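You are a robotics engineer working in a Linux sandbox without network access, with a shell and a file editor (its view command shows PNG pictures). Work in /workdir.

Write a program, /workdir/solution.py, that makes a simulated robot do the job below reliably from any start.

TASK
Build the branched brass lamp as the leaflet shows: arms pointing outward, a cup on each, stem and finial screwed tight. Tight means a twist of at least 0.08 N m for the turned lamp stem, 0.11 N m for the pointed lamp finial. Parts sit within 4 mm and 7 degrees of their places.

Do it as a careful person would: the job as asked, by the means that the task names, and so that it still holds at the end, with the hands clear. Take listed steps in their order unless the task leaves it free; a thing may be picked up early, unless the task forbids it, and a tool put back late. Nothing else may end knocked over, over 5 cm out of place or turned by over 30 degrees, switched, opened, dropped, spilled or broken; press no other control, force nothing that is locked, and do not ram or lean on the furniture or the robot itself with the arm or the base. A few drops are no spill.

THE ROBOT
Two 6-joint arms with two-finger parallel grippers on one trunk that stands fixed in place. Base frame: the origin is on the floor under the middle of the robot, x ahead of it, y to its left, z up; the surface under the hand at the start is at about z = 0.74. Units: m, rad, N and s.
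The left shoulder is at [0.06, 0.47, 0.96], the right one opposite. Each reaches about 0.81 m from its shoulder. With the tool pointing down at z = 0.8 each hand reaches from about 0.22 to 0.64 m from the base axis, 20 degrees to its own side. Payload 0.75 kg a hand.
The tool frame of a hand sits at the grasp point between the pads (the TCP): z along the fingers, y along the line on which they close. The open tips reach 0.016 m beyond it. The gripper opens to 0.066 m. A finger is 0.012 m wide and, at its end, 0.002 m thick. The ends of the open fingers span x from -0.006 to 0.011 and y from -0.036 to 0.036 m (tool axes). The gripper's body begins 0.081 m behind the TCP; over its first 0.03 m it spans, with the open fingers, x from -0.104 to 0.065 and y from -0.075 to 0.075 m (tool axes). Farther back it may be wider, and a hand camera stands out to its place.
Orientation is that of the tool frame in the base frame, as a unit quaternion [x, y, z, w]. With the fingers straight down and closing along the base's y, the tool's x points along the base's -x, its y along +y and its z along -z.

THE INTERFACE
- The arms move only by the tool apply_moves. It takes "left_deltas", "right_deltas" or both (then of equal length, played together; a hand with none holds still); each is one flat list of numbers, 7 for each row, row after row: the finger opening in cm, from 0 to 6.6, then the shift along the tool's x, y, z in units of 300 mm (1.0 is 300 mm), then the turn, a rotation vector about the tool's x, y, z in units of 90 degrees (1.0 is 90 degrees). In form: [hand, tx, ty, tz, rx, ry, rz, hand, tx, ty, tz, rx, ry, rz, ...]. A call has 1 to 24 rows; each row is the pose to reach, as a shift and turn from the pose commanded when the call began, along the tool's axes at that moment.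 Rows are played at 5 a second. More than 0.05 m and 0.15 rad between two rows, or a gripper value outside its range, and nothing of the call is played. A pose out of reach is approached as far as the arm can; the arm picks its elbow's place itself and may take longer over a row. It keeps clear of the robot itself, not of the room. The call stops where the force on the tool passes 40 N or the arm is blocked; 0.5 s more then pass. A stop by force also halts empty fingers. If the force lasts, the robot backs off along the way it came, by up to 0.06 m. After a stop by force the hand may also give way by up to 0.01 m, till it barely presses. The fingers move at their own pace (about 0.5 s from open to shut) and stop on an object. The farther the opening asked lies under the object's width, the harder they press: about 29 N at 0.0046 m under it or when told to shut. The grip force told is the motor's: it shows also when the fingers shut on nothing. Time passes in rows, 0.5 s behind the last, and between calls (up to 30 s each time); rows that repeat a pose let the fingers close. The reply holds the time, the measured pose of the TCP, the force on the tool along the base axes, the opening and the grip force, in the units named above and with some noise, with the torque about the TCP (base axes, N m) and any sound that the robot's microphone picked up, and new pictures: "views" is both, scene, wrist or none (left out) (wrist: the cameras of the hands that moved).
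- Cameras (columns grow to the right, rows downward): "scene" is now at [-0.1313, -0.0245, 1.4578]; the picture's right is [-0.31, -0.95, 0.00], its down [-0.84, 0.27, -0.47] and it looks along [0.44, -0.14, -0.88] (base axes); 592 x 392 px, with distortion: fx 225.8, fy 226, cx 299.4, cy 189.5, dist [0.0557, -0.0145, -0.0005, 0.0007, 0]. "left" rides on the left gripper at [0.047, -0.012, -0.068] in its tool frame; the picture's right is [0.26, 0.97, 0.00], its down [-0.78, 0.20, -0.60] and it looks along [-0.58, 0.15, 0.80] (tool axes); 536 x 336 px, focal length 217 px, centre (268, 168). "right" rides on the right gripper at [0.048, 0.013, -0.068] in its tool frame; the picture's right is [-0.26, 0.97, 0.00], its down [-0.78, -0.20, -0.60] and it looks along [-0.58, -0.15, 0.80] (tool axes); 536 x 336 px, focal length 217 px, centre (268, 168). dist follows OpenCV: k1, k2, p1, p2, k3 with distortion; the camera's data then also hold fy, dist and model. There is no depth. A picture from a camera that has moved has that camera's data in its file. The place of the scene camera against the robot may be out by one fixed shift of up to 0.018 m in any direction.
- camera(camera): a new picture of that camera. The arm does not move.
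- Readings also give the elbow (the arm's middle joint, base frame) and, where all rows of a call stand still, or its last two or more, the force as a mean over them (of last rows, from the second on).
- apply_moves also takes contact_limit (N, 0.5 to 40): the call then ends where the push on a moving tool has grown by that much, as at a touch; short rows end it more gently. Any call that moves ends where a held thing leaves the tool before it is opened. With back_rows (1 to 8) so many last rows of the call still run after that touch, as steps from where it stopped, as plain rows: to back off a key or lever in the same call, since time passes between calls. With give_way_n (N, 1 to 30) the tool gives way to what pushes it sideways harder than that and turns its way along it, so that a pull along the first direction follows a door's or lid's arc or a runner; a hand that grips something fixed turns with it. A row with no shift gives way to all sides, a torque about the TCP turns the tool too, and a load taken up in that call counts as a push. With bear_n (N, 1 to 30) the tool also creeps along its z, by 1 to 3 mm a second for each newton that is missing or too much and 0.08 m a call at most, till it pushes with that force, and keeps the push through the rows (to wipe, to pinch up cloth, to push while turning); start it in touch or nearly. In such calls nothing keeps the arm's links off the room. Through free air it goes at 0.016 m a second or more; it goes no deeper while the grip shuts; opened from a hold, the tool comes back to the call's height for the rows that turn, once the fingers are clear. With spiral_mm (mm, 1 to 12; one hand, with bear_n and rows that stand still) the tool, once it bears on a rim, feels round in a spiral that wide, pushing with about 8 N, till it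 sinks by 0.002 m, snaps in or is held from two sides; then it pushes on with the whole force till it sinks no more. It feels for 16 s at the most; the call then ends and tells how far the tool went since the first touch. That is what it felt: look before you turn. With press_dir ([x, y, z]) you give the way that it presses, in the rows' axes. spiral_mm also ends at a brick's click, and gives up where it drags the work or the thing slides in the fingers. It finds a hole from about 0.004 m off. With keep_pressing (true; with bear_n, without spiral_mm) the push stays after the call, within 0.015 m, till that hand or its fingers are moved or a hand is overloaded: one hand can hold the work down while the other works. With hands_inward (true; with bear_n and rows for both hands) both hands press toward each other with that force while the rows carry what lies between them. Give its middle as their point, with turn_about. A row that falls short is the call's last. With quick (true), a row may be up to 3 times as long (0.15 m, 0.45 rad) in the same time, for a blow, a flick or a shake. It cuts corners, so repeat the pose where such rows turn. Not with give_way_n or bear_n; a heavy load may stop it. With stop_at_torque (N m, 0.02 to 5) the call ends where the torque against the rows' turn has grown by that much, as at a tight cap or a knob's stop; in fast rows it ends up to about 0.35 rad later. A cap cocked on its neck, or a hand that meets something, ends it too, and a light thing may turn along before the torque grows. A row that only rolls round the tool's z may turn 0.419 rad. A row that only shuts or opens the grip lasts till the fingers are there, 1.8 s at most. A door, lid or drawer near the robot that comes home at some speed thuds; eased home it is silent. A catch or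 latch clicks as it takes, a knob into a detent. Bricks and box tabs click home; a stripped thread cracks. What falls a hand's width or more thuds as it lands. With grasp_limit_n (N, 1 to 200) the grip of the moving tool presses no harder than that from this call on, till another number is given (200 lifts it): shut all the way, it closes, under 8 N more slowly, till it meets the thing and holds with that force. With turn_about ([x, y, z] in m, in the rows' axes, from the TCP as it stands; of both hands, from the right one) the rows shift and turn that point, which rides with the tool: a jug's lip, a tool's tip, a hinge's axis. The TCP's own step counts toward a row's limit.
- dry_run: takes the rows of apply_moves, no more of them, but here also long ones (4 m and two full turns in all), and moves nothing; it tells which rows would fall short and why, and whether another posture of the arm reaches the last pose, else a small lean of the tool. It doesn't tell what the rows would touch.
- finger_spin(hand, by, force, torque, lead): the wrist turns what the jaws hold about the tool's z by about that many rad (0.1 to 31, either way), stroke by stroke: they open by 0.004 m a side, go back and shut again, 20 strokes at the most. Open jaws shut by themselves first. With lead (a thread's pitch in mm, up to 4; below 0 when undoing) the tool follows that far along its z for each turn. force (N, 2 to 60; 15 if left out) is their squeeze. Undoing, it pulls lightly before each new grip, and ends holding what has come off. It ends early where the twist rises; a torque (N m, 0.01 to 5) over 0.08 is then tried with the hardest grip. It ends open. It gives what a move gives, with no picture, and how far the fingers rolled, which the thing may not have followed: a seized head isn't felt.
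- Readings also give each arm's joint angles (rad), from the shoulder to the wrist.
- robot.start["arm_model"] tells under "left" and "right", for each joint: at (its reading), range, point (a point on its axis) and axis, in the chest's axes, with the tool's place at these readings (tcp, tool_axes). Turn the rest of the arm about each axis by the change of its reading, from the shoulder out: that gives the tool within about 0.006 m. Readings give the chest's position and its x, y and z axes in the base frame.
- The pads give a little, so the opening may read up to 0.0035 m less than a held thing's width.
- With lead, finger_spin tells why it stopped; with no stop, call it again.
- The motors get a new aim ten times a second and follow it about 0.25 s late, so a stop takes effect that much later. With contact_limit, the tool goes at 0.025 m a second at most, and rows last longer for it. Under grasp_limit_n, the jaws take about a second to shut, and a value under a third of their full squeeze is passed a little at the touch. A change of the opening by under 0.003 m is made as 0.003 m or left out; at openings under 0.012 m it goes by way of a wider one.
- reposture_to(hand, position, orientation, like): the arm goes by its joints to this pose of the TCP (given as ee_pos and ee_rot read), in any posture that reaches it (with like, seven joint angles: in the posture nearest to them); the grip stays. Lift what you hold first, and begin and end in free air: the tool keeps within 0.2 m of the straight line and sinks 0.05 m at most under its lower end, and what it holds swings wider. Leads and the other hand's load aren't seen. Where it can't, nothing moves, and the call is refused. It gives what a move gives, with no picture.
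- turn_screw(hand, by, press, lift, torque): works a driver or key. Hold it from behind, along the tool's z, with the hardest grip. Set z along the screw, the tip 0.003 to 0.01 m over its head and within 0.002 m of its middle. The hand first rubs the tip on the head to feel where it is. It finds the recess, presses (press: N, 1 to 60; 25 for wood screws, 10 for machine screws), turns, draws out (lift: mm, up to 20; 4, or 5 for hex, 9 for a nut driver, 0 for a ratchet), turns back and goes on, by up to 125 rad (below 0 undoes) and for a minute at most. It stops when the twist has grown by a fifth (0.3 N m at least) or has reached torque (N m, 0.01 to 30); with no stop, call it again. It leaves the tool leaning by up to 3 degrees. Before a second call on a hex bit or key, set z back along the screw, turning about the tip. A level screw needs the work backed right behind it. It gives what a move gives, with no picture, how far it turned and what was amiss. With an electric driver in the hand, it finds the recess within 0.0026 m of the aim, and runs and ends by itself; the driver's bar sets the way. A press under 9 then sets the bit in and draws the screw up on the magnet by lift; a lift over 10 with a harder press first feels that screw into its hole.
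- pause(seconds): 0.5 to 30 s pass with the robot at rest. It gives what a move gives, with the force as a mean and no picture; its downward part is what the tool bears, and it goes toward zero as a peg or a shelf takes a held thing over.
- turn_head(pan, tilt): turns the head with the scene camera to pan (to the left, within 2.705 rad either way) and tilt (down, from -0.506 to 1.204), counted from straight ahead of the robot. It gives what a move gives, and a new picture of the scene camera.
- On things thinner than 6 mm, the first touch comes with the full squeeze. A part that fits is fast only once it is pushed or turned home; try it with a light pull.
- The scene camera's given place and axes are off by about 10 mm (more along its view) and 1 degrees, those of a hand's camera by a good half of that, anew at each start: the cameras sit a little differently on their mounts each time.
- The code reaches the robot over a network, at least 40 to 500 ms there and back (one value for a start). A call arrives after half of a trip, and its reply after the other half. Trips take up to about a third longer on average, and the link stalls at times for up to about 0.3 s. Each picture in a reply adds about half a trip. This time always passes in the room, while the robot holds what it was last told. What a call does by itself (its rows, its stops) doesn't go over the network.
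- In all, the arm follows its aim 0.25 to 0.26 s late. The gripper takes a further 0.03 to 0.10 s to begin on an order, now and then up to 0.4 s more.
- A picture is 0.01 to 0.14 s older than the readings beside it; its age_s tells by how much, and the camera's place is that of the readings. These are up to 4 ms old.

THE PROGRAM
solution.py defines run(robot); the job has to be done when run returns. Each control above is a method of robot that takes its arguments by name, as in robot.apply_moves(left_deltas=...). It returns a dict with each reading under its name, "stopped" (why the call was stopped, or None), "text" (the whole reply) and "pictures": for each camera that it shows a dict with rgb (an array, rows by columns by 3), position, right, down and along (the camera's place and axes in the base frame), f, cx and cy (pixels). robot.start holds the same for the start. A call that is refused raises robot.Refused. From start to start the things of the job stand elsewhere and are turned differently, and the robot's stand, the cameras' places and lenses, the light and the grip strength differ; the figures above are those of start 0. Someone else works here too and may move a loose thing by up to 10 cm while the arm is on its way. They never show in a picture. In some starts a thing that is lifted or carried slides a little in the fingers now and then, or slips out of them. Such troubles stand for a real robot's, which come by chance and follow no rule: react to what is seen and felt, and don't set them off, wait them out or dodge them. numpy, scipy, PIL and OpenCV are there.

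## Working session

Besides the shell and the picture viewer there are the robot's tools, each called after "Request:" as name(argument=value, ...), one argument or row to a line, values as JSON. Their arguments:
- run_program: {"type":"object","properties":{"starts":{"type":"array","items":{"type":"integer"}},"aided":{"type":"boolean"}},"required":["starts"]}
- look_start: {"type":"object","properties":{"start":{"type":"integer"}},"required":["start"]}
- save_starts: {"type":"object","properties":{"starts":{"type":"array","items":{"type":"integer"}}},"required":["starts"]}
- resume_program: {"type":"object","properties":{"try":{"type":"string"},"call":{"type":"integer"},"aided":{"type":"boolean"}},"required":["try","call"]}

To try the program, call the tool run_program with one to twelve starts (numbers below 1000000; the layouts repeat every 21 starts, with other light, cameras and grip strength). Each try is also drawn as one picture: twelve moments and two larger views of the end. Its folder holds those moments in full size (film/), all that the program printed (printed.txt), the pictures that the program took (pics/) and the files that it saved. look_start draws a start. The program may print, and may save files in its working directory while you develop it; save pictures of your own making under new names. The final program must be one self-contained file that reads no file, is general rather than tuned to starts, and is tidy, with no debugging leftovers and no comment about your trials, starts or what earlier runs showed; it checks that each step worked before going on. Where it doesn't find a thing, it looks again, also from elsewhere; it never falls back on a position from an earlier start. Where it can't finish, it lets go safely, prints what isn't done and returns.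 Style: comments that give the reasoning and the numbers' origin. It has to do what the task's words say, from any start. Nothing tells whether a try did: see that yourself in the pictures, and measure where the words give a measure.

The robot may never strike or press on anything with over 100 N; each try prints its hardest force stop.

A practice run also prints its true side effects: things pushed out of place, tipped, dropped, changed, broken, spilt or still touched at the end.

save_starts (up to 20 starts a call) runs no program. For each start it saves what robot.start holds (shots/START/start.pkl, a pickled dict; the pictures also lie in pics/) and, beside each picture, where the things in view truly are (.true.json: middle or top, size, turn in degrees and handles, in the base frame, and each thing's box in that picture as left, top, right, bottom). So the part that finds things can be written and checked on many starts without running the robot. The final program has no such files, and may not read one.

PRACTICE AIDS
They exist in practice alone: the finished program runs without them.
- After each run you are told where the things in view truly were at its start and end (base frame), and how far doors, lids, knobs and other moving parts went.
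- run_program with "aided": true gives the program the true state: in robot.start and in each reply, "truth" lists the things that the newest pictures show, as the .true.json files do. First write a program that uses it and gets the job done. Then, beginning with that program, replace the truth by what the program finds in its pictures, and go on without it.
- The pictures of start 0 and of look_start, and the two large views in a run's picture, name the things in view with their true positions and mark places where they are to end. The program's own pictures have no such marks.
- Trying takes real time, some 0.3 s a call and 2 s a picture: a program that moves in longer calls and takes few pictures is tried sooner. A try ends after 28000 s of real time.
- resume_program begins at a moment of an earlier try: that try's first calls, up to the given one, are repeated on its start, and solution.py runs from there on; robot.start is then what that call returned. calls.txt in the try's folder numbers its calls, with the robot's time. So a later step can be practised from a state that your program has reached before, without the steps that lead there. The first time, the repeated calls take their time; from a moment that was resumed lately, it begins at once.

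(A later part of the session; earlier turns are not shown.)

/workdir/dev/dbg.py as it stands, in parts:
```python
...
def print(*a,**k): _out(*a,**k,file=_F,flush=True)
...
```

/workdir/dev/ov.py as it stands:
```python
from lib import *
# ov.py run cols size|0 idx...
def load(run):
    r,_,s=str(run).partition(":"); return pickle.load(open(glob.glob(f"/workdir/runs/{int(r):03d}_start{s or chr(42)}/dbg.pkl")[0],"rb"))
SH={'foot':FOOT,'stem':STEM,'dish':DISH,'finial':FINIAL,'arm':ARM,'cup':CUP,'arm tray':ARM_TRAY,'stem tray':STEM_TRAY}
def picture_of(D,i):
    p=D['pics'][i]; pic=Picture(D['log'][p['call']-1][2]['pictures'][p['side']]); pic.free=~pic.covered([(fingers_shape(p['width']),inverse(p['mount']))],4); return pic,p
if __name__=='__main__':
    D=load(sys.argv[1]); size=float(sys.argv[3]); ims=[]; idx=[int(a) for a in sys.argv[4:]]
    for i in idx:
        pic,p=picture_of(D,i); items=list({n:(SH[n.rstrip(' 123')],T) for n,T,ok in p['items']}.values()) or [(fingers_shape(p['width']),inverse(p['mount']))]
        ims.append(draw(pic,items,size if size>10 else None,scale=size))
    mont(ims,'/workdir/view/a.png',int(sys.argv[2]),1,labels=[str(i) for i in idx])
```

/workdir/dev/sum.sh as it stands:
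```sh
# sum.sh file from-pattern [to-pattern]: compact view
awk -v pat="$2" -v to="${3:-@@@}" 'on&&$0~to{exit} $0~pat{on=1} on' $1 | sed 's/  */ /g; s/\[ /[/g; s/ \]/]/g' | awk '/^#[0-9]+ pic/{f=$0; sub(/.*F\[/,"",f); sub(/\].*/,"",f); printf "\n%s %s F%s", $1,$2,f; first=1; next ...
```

Request:
run_program(
  starts=[0,2],
  aided=true,
)

```text
start 0: the program ran to its end; ended at 78 s after 33 calls; force stops 0; side effects: none; picture: runs/028_start0/film.png
truly, at the start (base frame, m): brass lamp foot middle [0.445, -0.034, 0.783], turned -77.0 degrees; curved lamp arm middle [0.526, 0.252, 0.773], turned 3.0 degrees; small lamp cup middle [0.426, 0.254, 0.76], turned -87.0 degrees; curved lamp arm middle [0.529, 0.197, 0.773], turned 3.0 degrees; small lamp cup middle [0.429, 0.192, 0.76], turned -87.0 degrees; curved lamp arm middle [0.531, 0.142, 0.773], turned 3.0 degrees; small lamp cup middle [0.432, 0.131, 0.76], turned -87.0 degrees; five-spout lamp dish middle [0.441, -0.259, 0.756], turned -94.0 degrees; turned lamp stem middle [0.543, -0.225, 0.795], turned -94.0 degrees; pointed lamp finial middle [0.538, -0.305, 0.772], turned -94.0 degrees; lamp arm tray middle [0.489, 0.195, 0.753], turned -87.0 degrees; lamp stem tray middle [0.483, -0.262, 0.748], turned -94.0 degrees
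truly, at the end (base frame, m): brass lamp foot middle [0.398, 0.003, 0.783], turned -74.0 degrees; curved lamp arm middle [0.526, 0.252, 0.773], turned 3.0 degrees; small lamp cup middle [0.426, 0.254, 0.76], turned -87.0 degrees; curved lamp arm middle [0.529, 0.197, 0.773], turned 3.0 degrees; small lamp cup middle [0.429, 0.192, 0.76], turned -87.0 degrees; curved lamp arm middle [0.531, 0.142, 0.773], turned 3.0 degrees; small lamp cup middle [0.432, 0.131, 0.76], turned -87.0 degrees; five-spout lamp dish middle [0.441, -0.259, 0.756], turned -94.0 degrees; turned lamp stem middle [0.543, -0.225, 0.795], turned -94.0 degrees; pointed lamp finial middle [0.538, -0.305, 0.772], turned -94.0 degrees; lamp stem tray middle [0.483, -0.262, 0.748], turned -94.0 degrees; lamp arm tray middle [0.489, 0.195, 0.753], turned -87.0 degrees; branched lamp leaflet middle [0.733, -0.008, 0.873], turned -88.0 degrees
Traceback (most recent call last):
  File "solution.py", line 1129, in close_on
    raise Trouble(f"the {part.name} isn't between the fingers")
<run_path>.Trouble: the foot isn't between the fingers

start 2: the program ran to its end; ended at 520 s after 241 calls; force stops 0; side effects: none; picture: runs/028_start2/film.png
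truly, at the start (base frame, m): brass lamp foot middle [0.501, -0.017, 0.783], turned -114.0 degrees; curved lamp arm middle [0.586, 0.269, 0.773], turned -5.0 degrees; small lamp cup middle [0.487, 0.284, 0.76], turned -95.0 degrees; curved lamp arm middle [0.581, 0.214, 0.773], turned -5.0 degrees; small lamp cup middle [0.482, 0.222, 0.76], turned -95.0 degrees; curved lamp arm middle [0.577, 0.16, 0.773], turned -5.0 degrees; small lamp cup middle [0.477, 0.161, 0.76], turned -95.0 degrees; five-spout lamp dish middle [0.493, -0.259, 0.756], turned -71.0 degrees; turned lamp stem middle [0.575, -0.189, 0.795], turned -71.0 degrees; pointed lamp finial middle [0.6, -0.265, 0.772], turned -71.0 degrees; lamp arm tray middle [0.542, 0.217, 0.753], turned -95.0 degrees
truly, at the end (base frame, m): brass lamp foot middle [0.289, 0.013, 0.783], turned -83.0 degrees; curved lamp arm middle [0.254, 0.06, 0.821], turned 127.0 degrees; small lamp cup middle [0.463, 0.312, 0.76], turned -87.0 degrees; curved lamp arm middle [0.265, -0.04, 0.821], turned -113.0 degrees; small lamp cup middle [0.467, 0.25, 0.76], turned -87.0 degrees; curved lamp arm middle [0.569, 0.201, 0.773], turned 3.0 degrees; small lamp cup middle [0.47, 0.189, 0.76], turned -87.0 degrees; five-spout lamp dish middle [0.492, -0.26, 0.756], turned -71.0 degrees; turned lamp stem middle [0.289, 0.013, 0.866], turned -38.0 degrees; pointed lamp finial middle [0.599, -0.265, 0.772], turned -71.0 degrees; lamp arm tray middle [0.527, 0.253, 0.753], turned -87.0 degrees; branched lamp leaflet middle [0.801, -0.044, 0.873], turned -95.0 degrees; lamp stem tray middle [0.531, -0.246, 0.748], turned -71.0 degrees
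ble(f"the {self.side} arm was stopped: {stopped}")
<run_path>.Trouble: the left arm was stopped: stopped in row 6 (left hand): the held thing left the tool; the commanded pose is now the measured one
```

```bash
cd /workdir; for s in 0 2; do sh dev/sum.sh runs/028_start$s/dbg.txt "insert arm 1" "pick arm 2" | head -34; done
```

```text
== #171 insert arm 1 cpu15
#174 pic45 F0.5, -0.7, 1.1 | arm 1 ok m0.91 err[-0.2 2.1 -0.9] tilt 0 | stem NO m0.00
#176 pic46 F4.1, -7.9, -1.6 | arm 1 ok m0.84 tilt 1 SEAT[1. -0.8 32.4][-0. -0.1 -0.2] | stem NO m0.00
#180 pic47 F0.3, -1.9, 1.7 | arm 1 ok m0.86 tilt 1 SEAT[-0.5 -0.4 22.5][0.3 -0.1 -0.1]
== #180 lower arm 1 cpu16
#182 pic48 F0.0, 1.5, 1.5 | arm 1 ok m0.84 tilt 1 SEAT[-0.5 -0.1 19.8][0.4 0.1 0.]
#184 pic49 F0.0, -1.5, 1.2 | arm 1 ok m0.84 tilt 1 SEAT[-0.4 -0.1 19.3][0.4 0.3 0.1]
#186 pic50 F0.4, -0.7, 1.8 | arm 1 ok m0.83 tilt 1 SEAT[-0.1 -0.5 18.1][0.4 0.4 0.2]
#188 pic51 F0.8, -0.9, 1.7 | arm 1 ok m0.84 tilt 1 SEAT[0.3 -0.1 16.6][0.4 0.4 0.1]
#190 pic52 F0.2, -1.4, 1.5 | arm 1 ok m0.82 tilt 1 SEAT[0.6 0.3 13.5][0.5 0.3 0.2]
== #190 lower arm 1 cpu17
#192 pic53 F-0.2, 0.9, 2.3 | arm 1 ok m0.85 tilt 1 SEAT[0.2 0.3 9.2][0.5 0.2 0.2]
#194 pic54 F-0.6, 1.6, 0.9 | arm 1 ok m0.84 tilt 1 SEAT[0.3 0.5 4.][0.4 0.2 0.2]
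#196 pic55 F-0.8, 1.5, 5.8 | arm 1 ok m0.84 tilt 1 SEAT[0. 0.4 3.3][0.4 0.4 0.2]
== #198 inspect arm 1 cpu18
#199 pic56 F0.3, -0.1, -3.8 | foot ok m0.87 err[0.4 -2.2 0.6] tilt 0 yaw-1
```

```bash
cd /workdir; sh dev/sum.sh runs/028_start2/dbg.txt "pic55" "xx" | grep -v "^#.*SEAT.[^]]* [12][0-9]\.[0-9]*\]" | head -36; sed 's/  */ /g; s/\[ /[/g; s/ \]/]/g' runs/028_start0/dbg.txt | awk '/shift/{on=1} on' | head -24 | cut -c1-150
```

```text
#196 pic55 F-0.8, 1.5, 5.8 | arm 1 ok m0.84 tilt 1 SEAT[0. 0.4 3.3][0.4 0.4 0.2]
== #198 inspect arm 1 cpu18
#199 pic56 F0.3, -0.1, -3.8 | foot ok m0.87 err[0.4 -2.2 0.6] tilt 0 yaw-1
== #199 pick arm 2 cpu18
#202 pic57 F1.4, -0.7, 2.1 | arm tray ok m0.49 err[6.5 -7.4 0.5] tilt 0
#206 pic58 F1.2, 0.0, 1.3 | arm 2 ok m0.91 err[3.9 -7.5 -0.5] tilt 0
#209 pic59 F0.6, -1.0, -4.3 | arm 2 ok m0.90 err[4. -8.6 -0.6] tilt 0
== #209 insert arm 2 cpu19
#213 pic60 F-6.0, 10.8, -1.1 | arm 2 ok m0.90 err[-0.3 -2.3 -0.9] tilt 2 | stem NO m0.00 | arm 1 NO m0.00
#215 pic61 F0.2, -0.5, 1.6 | arm 2 ok m0.94 tilt 1 SEAT[0.7 -3. 32.4][0. 0.4 -0.4] | stem NO m0.00 | arm 1 NO m0.00
== #219 lower arm 2 cpu19
== #225 lower arm 2 cpu20
== #231 inspect arm 2 cpu20
#232 pic68 F0.0, -0.1, -3.7 | foot ok m0.93 err[1. -3.1 0.7] tilt 0 yaw-1
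== #232 pick arm 3 cpu20
#236 pic69 F2.1, -0.6, 2.7 | arm tray ok m0.53 err[8.3 -7.6 0.5] tilt 0
#239 pic70 F2.2, -0.2, 1.2 | arm 3 ok m0.89 err[3.7 -8.7 0.1] tilt 0
 #241 apply_moves stopped in row 6 (left hand): the held thing left the tool; the comman stopped in row 6 (left hand): the held thing left the tool; t
Traceback (most recent call last):
 File "solution.py", line 1424, in g
 r=f(s,*a,**k)
 File "solution.py", line 1229, in pick
 arm.move(raised(arm.pose, 28 * MM), step=5 * MM)
 ~~~~~~~~^^^^^^^^^^^^^^^^^^^^^^^^^^^^^^^^^^^^^^^^
 File "solution.py", line 259, in move
 raise Trouble(f"the {self.side} arm was stopped: {stopped}")
<run_path>.Trouble: the left arm was stopped: stopped in row 6 (left hand): the held thing left the tool; the commanded pose is now the measured one

offsets [1.9 0.3 -0.5 -2.4 -2.1 -5.2] [0.4 0.5 -0.4 -2.9 1.4 -2.] calls 241 pics 71 cpu21
== #26 shift foot cpu6
#28 pic12 r t60 at[445.8 -33.8 882.] w65.9 F[-7.8, -9.1, -1.5] 
 check foot ok m0.79 n377 d[-0.3 -0.1 -0.4 0.1 -0.2 0.] err[1.6 -1. 0.4] tilt 0 yaw1
#33 pic13 r t77 at[447.4 -34.2 832.3] w65.9 F[0.7, 0.2, 2.2] 
 check foot NO m0.06 n522 d[-1.2 0.7 -1. 0.3 0.9 0.3]
Traceback (most recent call last):
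 File "solution.py", line 1150, in shift
 goal = self.grasp(arm, thing, goals, opening)
 File "solution.py", line 1122, in grasp
 self.close_on(arm, part, lambda: part.pose @ grip)
 ~~~~~~~~~~~~~^^^^^^^^^^^^^^^^^^^^^^^^^^^^^^^^^^^^^
 File "solution.py", line 1129, in close_on
 raise Trouble(f"the {part.name} isn't between the fingers")
<run_path>.Trouble: the foot isn't between the fingers

offsets [-2.4 0.5 -1.1 5.5 1.9 0.7] [0.1 0.3 -0.2 -0.2 -0.2 2.9] calls 33 pics 14 cpu7
```

```bash
cd /workdir; sed 's/  */ /g; s/\[ /[/g; s/ \]/]/g' runs/028_start2/dbg.txt | grep -A4 "pic5[456] \|pic6[678] " | grep "pic\|arm" | cut -c1-160; cd dev; python3 - <<'E'
from ov import *
D=load('28:2'); L=D['log']
for i in (193,195,198,227,229,231):
    print(i+1,[ (t['centre'],t['tilt'],t['foot_top_z']) for t in L[i][2].get('truth') or [] if 'curved' in t['name'] and t['centre'][0]<0.35])
E
```

```text
#194 pic54 l t412 at[266.4 42.9 839.1] w9.7 F[-0.6, 1.6, 0.9] 
 check arm 1 ok m0.84 n128 d[-0.1 0.1 0.3 0.1 0.3 -0.1] err[1.1 -2.4 -0.5] tilt 1 SEAT[0.3 0.5 4.][0.4 0.2 0.2]
#196 pic55 l t415 at[266.5 42.8 838.3] w9.7 F[-0.8, 1.5, 5.8] 
 check arm 1 ok m0.84 n128 d[-0.1 0.2 0.3 0.3 0.2 -0.1] err[1.2 -2.5 -0.3] tilt 1 SEAT[0. 0.4 3.3][0.4 0.4 0.2]
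== #198 inspect arm 1 cpu18
#199 pic56 l t419 at[267.1 41.5 882.4] w66.0 F[0.3, -0.1, -3.8] 
 check arm 1 ok m0.85 n121 d[0.3 -0.3 -3.2 -2.2 0.9 -0.7] err[1. -1.5 0.] tilt 1 SEAT[0.3 -0.5 0.2][-1.7 1.2 -0.4]
== #199 pick arm 2 cpu18
#227 pic66 l t486 at[272.6 -27.1 851.3] w9.5 F[-0.1, 0.0, 1.7] 
 check arm 2 ok m0.91 n132 d[-0.1 0.3 0.3 -0.1 0.3 -0.3] err[1.1 -2.3 -0.1] tilt 1 SEAT[-0. 0.1 13.1][-0.3 -0.5 -0.6]
 check arm 1 NO m0.00 n0 d[0. 0. 0. 0. 0. 0.]
#229 pic67 l t490 at[272.6 -28. 848.7] w9.5 F[0.1, -1.6, 1.6] 
 check arm 2 ok m0.92 n132 d[-0.1 0.3 0.4 -0.1 0.3 -0.3] err[1.1 -3.1 0.4] tilt 1 SEAT[0.6 0.5 10.5][-0.1 -0.5 -0.5]
 check arm 1 NO m0.00 n0 d[0. 0. 0. 0. 0. 0.]
#232 pic68 l t493 at[272.8 -27.6 893.9] w66.0 F[0.0, -0.1, -3.7] 
 check arm 1 ok m0.90 n101 d[-0.1 0.1 -0.2 1.2 0.4 0.3] err[1.8 -2.6 -0.3] tilt 1 SEAT[0.1 -0.2 0.1][-1.2 1.6 -0.3]
 check arm 2 ok m0.95 n122 d[-0.2 -0.3 -9.2 0.6 1.7 0.4] err[0.9 -3.1 1.5] tilt 1 SEAT[0.1 0.4 1.6][0.5 1.1 -0.]
194 [([0.254, 0.06, 0.826], 1, [0.801, 0.851])]
196 [([0.254, 0.06, 0.825], 1, [0.8, 0.85])]
199 [([0.254, 0.06, 0.821], 1, [0.795, 0.846])]
228 [([0.254, 0.06, 0.821], 1, [0.795, 0.846]), ([0.265, -0.04, 0.832], 1, [0.808, 0.857])]
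230 [([0.254, 0.06, 0.821], 1, [0.795, 0.846]), ([0.265, -0.04, 0.821], 1, [0.795, 0.846])]
232 [([0.254, 0.06, 0.821], 1, [0.795, 0.846]), ([0.265, -0.04, 0.821], 1, [0.795, 0.846])]
```

```bash
cd /workdir/dev; wc -l p*.py dbg.py; cat p1_geom.py p2_arm.py
```

```text
  137 p1_geom.py
  180 p2_arm.py
  152 p3_shape.py
  348 p4_see.py
   78 p5_room.py
  480 p6_job.py
   62 dbg.py
 1437 total
import cv2
import numpy as np
from scipy.interpolate import CubicSpline
from scipy.spatial.transform import Rotation

# ----------------------------------------------------------------------------
# Poses: 4 x 4 matrices, in metres and radians
# ----------------------------------------------------------------------------

MM = 0.001
DEG = np.pi / 180
UP = np.array([0.0, 0.0, 1.0])
FINGERS_DOWN = np.diag([-1.0, 1.0, -1.0])


def turn(vector):
    return Rotation.from_rotvec(vector).as_matrix()


def turn_y(angle):
    c, s = np.cos(angle), np.sin(angle)
    return np.array([[c, 0, s], [0, 1, 0], [-s, 0, c]])


def turn_z(angle):
    c, s = np.cos(angle), np.sin(angle)
    return np.array([[c, -s, 0], [s, c, 0], [0, 0, 1]])


def turn_of(matrix):
    return Rotation.from_matrix(matrix).as_rotvec()


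def pose(place=(0, 0, 0), axes=np.eye(3)):
    T = np.eye(4)
    T[:3, :3], T[:3, 3] = axes, place
    return T


def inverse(T):
    return pose(-T[:3, :3].T @ T[:3, 3], T[:3, :3].T)


def carry(T, points):
    return np.asarray(points) @ T[:3, :3].T + T[:3, 3]


def twist(six):
    return pose(six[:3], turn(six[3:]))


def untwist(T):
    return np.r_[T[:3, 3], turn_of(T[:3, :3])]


def unit(v):
    return v / np.maximum(np.linalg.norm(v, axis=-1, keepdims=True), 1e-12)


def wrap(angle, period=2 * np.pi):
    return (angle + period / 2) % period - period / 2


def bearing(v):
    return np.arctan2(v[1], v[0])


def heading(angle):
    return np.array([np.cos(angle), np.sin(angle), 0.0])


def raised(T, height):
    return pose(UP * height) @ T


def upright(place, yaw):
    return pose(place, turn_z(yaw))


def hand_pose(place, yaw, lean=0.0, toward=None):
    """The fingers point down, the camera looks along yaw, and the tips swing by lean to `toward`."""
    swing = turn(np.cross(heading(yaw if toward is None else toward), UP) * lean)
    return pose(place, swing @ turn_z(yaw) @ FINGERS_DOWN)


# ----------------------------------------------------------------------------
# Kinematics: the link lengths and joint ranges are those of the robot's arm model
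# ----------------------------------------------------------------------------

SHOULDER = {"left": np.array([0.06, 0.47, 0.96]), "right": np.array([0.06, -0.47, 0.96])}
SENSE = {"left": -1.0, "right": 1.0}  # the left arm counts its three rolls the other way
UPPER_ARM = np.array([0.05955, 0.0, 0.3])
FOREARM = 0.3
WRIST_TO_TCP = 0.1997
JOINT_LOW = np.array([-3.054, -1.815, 0.035, -3.054, -1.832, -3.054])
JOINT_HIGH = np.array([3.054, 1.221, 3.106, 3.054, 2.199, 3.054])


def forward(side, q):
    s = SENSE[side]
    upper = turn_z(s * q[0]) @ turn_y(q[1])
    fore = upper @ turn_y(q[2])
    tool = fore @ turn_z(s * q[3]) @ turn_y(q[4]) @ turn_z(s * q[5])
    return pose(SHOULDER[side] + upper @ UPPER_ARM + fore[:, 2] * FOREARM + tool[:, 2] * WRIST_TO_TCP, tool)


def backward(side, T):
    """The joint angles for a pose, with the elbow up; None beyond the arm's length."""
    s = SENSE[side]
    wrist = T[:3, 3] - T[:3, 2] * WRIST_TO_TCP - SHOULDER[side]
    upper, crook = np.linalg.norm(UPPER_ARM), np.arctan2(UPPER_ARM[0], UPPER_ARM[2])
    cosine = (wrist @ wrist - upper**2 - FOREARM**2) / (2 * upper * FOREARM)
    if abs(cosine) > 1:
        return None
    bend = np.arccos(cosine)
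    pitch = (np.arctan2(np.hypot(*wrist[:2]), wrist[2])
             - np.arctan2(FOREARM * np.sin(bend), upper + FOREARM * cosine))
    W = (turn_z(bearing(wrist)) @ turn_y(pitch + bend)).T @ T[:3, :3]
    return np.array([s * bearing(wrist), pitch - crook, bend + crook, s * np.arctan2(W[1, 2], W[0, 2]),
                     np.arccos(np.clip(W[2, 2], -1, 1)), s * np.arctan2(W[2, 1], -W[2, 0])])


def jacobian(side, q):
    """How the tool moves along and about its own axes for each joint."""
    back = inverse(forward(side, q))
    return np.array([untwist(back @ forward(side, q + 1e-6 * e)) / 1e-6 for e in np.eye(6)]).T


def read_joints(reply, side):
    """The joint readings come rounded to 1 mrad; the pose reading, rounded to 0.1 mm, refines them."""
    q = np.delete(reply[side + "_joint angles"], 2)
    told = pose(reply[side + "_ee_pos"], Rotation.from_quat(reply[side + "_ee_rot"]).as_matrix())
    weight = np.repeat([1 / 1e-4, 1 / 7e-4], 3)
    A = np.vstack([jacobian(side, q) * weight[:, None], np.eye(6) / 4e-4])
    b = np.r_[untwist(inverse(forward(side, q)) @ told) * weight, np.zeros(6)]
    return q + np.linalg.lstsq(A, b, rcond=None)[0]


# ----------------------------------------------------------------------------
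# Moving the arms
# ----------------------------------------------------------------------------

class Trouble(Exception):
    """A step did not go as planned; the text says what was seen or felt."""


class Link:
    """Passes calls to the robot and keeps the newest readings."""

    def __init__(self, robot):
        self.robot = robot
        self.note(robot.start)

    def note(self, reply):
        self.reply, self.joints = reply, {side: read_joints(reply, side) for side in SHOULDER}

    def call(self, name, **arguments):
        try:
            reply = getattr(self.robot, name)(**arguments)
        except self.robot.Refused as refusal:
            raise Trouble(f"{name} was refused: {refusal}")
        if "left_ee_pos" in reply:
            self.note(reply)
        return reply


OPEN = 66 * MM

# A moving joint trails its command by its friction over its stiffness (rad, measured on both arms).
# Commands lead by that much, or a lift would first swing sideways until the shoulder breaks loose.
TRAIL = np.array([2.2, 14.0, 7.5, 3.5, 3.0, 3.0]) * 1e-3


class Arm:
    """One arm. Poses are true ones: the motors' readings plus the offsets that the cameras found."""

    def __init__(self, link, side):
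        self.link, self.side = link, side
        self.offset, self.flex = np.zeros(6), np.zeros(6)  # the flex is part of the offset
        self.command = self.last_seen = self.reading  # the robot doesn't tell its command, so it is tracked here
        self.opening = OPEN
        self.squeeze = 200.0
        shot = link.reply["pictures"][side]
        axes = Rotation.from_matrix(np.transpose([shot["right"], shot["down"], shot["along"]])).as_matrix()
        self.mount = inverse(self.pose) @ pose(shot["position"], axes)

    @property
    def reading(self):
        return self.link.joints[self.side]

    @property
    def pose(self):
        return forward(self.side, self.reading + self.offset)

    @property
    def width(self):
        return self.link.reply[self.side + "_gripper_width"]

    def joints_for(self, T):
        q = backward(self.side, T)
        if q is None or (q - self.offset < JOINT_LOW + 0.03).any() or (q - self.offset > JOINT_HIGH - 0.03).any():
            raise Trouble(f"the {self.side} hand can't reach {np.round(T[:3, 3], 3)}")
        return q - self.offset

    def reaches(self, *poses, bend=0.45):
        """Whether all poses are reached with a bent elbow and wrist; stretched, the arm is hard to steer."""
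        try:
            return all(q[2] > bend + 0.2 and q[4] > 0.3 and abs(q[3]) < 1.9 for q in map(self.joints_for, poses))
        except Trouble:
            return False

    def line(self, start, end, step):
        """Joint angles along a straight line; the wrist rolls the way round that its range allows."""
        qa, qb = backward(self.side, start), self.joints_for(end) + self.offset
        roll = SENSE[self.side] * (qb[5] - qa[5])
        roll *= abs(roll) > 1.5
        shift = end[:3, 3] - start[:3, 3]
        swing = turn_of(start[:3, :3].T @ end[:3, :3] @ turn_z(-roll))
        n = int(max(np.linalg.norm(shift) / step, (np.linalg.norm(swing) + abs(roll)) / min(0.11, 8 * step))) + 1
        return [self.joints_for(pose(start[:3, 3] + shift * f, start[:3, :3] @ turn(swing * f) @ turn_z(roll * f)))
                for f in np.arange(1, n + 1) / n]

    def apply(self, rows, **options):
        deltas = [float(x) for row in rows for x in (self.opening * 100, *row[:3] / 0.3, *row[3:] / (np.pi / 2))]
        return self.link.call("apply_moves", **{self.side + "_deltas": deltas}, **options)

    def follow(self, path, **options):
        """Plays a path of joint angles, and learns from where the arm ends where its command must lie."""
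        start = before = self.reading
        slack, way, commands = np.zeros(6), np.zeros(6), []
        for q in path:
            # A joint is pushed only once its path has gone 2 mrad that way.
            slack = np.clip(slack + q - before, -0.002, 0.002)
            way = np.where(abs(slack) > 0.0019, np.sign(slack), way)
            commands.append(q + way * TRAIL)
            before = q
        for first in range(0, len(commands), 24):
            back = inverse(forward(self.side, self.command))
            part = commands[first:first + 24]
            reply = self.apply([untwist(back @ forward(self.side, q)) for q in part], **options)
            if reply["stopped"]:
                self.command = self.reading
                return reply["stopped"]
            self.command = part[-1]
        now = self.reading
        lead = self.command - now
        moved = (way != 0) & (abs(now - start) + np.ptp(path, axis=0) > 0.008)
        self.command = self.command - 0.8 * (lead - np.where(moved, way * TRAIL, np.clip(lead, -TRAIL, TRAIL)))
        return None

    def move(self, *poses, step=28 * MM):
        """Goes through the poses in straight lines, by `step` a row."""
        path, at = [], self.pose
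        for T in poses:
            path += self.line(at, T, step)
            at = T
        stopped = self.follow(path)
        if stopped:
            raise Trouble(f"the {self.side} arm was stopped: {stopped}")

    def settle(self, goal, rise=15 * MM, within=0.8 * MM, tries=4):
        """Comes to rest at the goal. Small corrections drown in stick and slip, so each try
        backs off by `rise` and runs in again, with every joint coming from the same side."""
        q = self.joints_for(goal)
        away = self.joints_for(raised(goal, rise)) - q
        away[[0, 3, 5]] = 0.008, -0.012, 0.012  # shoulder and forearm come from opposite sides, so their creep cancels
        for _ in range(tries):
            start = forward(self.side, q + away + self.offset)
            stopped = self.follow(self.line(self.pose, start, 15 * MM) + [q + away * f**1.5 for f in (*np.linspace(1, 0, 12), 0)])
            if stopped:
                raise Trouble(f"the {self.side} arm was stopped: {stopped}")
            miss = self.pose[:3, 3] - goal[:3, 3]
            if np.hypot(*miss[:2]) < within and abs(miss[2]) < 2.5 * within:
                break
        return miss

    def creep(self, shift, axes=None):
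        """Goes on slowly from a descent. The joints are pushed that way already, so the command just moves along."""
        step = self.joints_for(pose(self.pose[:3, 3] + shift, self.pose[:3, :3] if axes is None else axes)) - self.reading
        n = min(int(np.linalg.norm(shift) / (0.6 * MM)) + 2, 22)
        back = inverse(forward(self.side, self.command))
        stopped = self.apply([untwist(back @ forward(self.side, self.command + step * min(k / n, 1))) for k in range(1, n + 2)])["stopped"]
        self.command = self.reading if stopped else self.command + step

    def grip(self, opening, squeeze=200.0):
        self.opening = opening
        options = {} if squeeze == self.squeeze else {"grasp_limit_n": squeeze}
        self.squeeze = squeeze
        self.apply([np.zeros(6)] * 2, **options)
        return self.width

    def roll(self, by, rate, pitch=0.0, **options):
        """Rolls the wrist alone, by `rate` a row, sinking by `pitch` for each turn. Tells whether it was stopped."""
        n = int(abs(by) / rate) + 1
        rows = [np.array([0, 0, pitch * a / (2 * np.pi), 0, 0, a]) for a in by * np.arange(1, n + 1) / n]
        if self.apply(rows, **options)["stopped"]:
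            self.command = self.reading
            return True
        sunk = backward(self.side, forward(self.side, self.command) @ pose(rows[-1][:3]))
        self.command = np.r_[sunk[:5], self.command[5] + SENSE[self.side] * by]
        return False

    def snap(self):
        """A picture with its readings; the still row lets the arm stop creeping first."""
        return self.apply([np.zeros(6)], views="wrist")["pictures"][self.side]

    def work(self, name, **arguments):
        """A call in which the robot steers the hand itself, after which the command lies where the hand is."""
        reply = self.link.call(name, hand=self.side, **arguments)
        self.command = self.reading
        return reply

    def bear(self, force, rows=(np.zeros(6),) * 5, **options):
        reply = self.apply(rows, bear_n=force, **options)
        self.command = self.reading
        return reply
```

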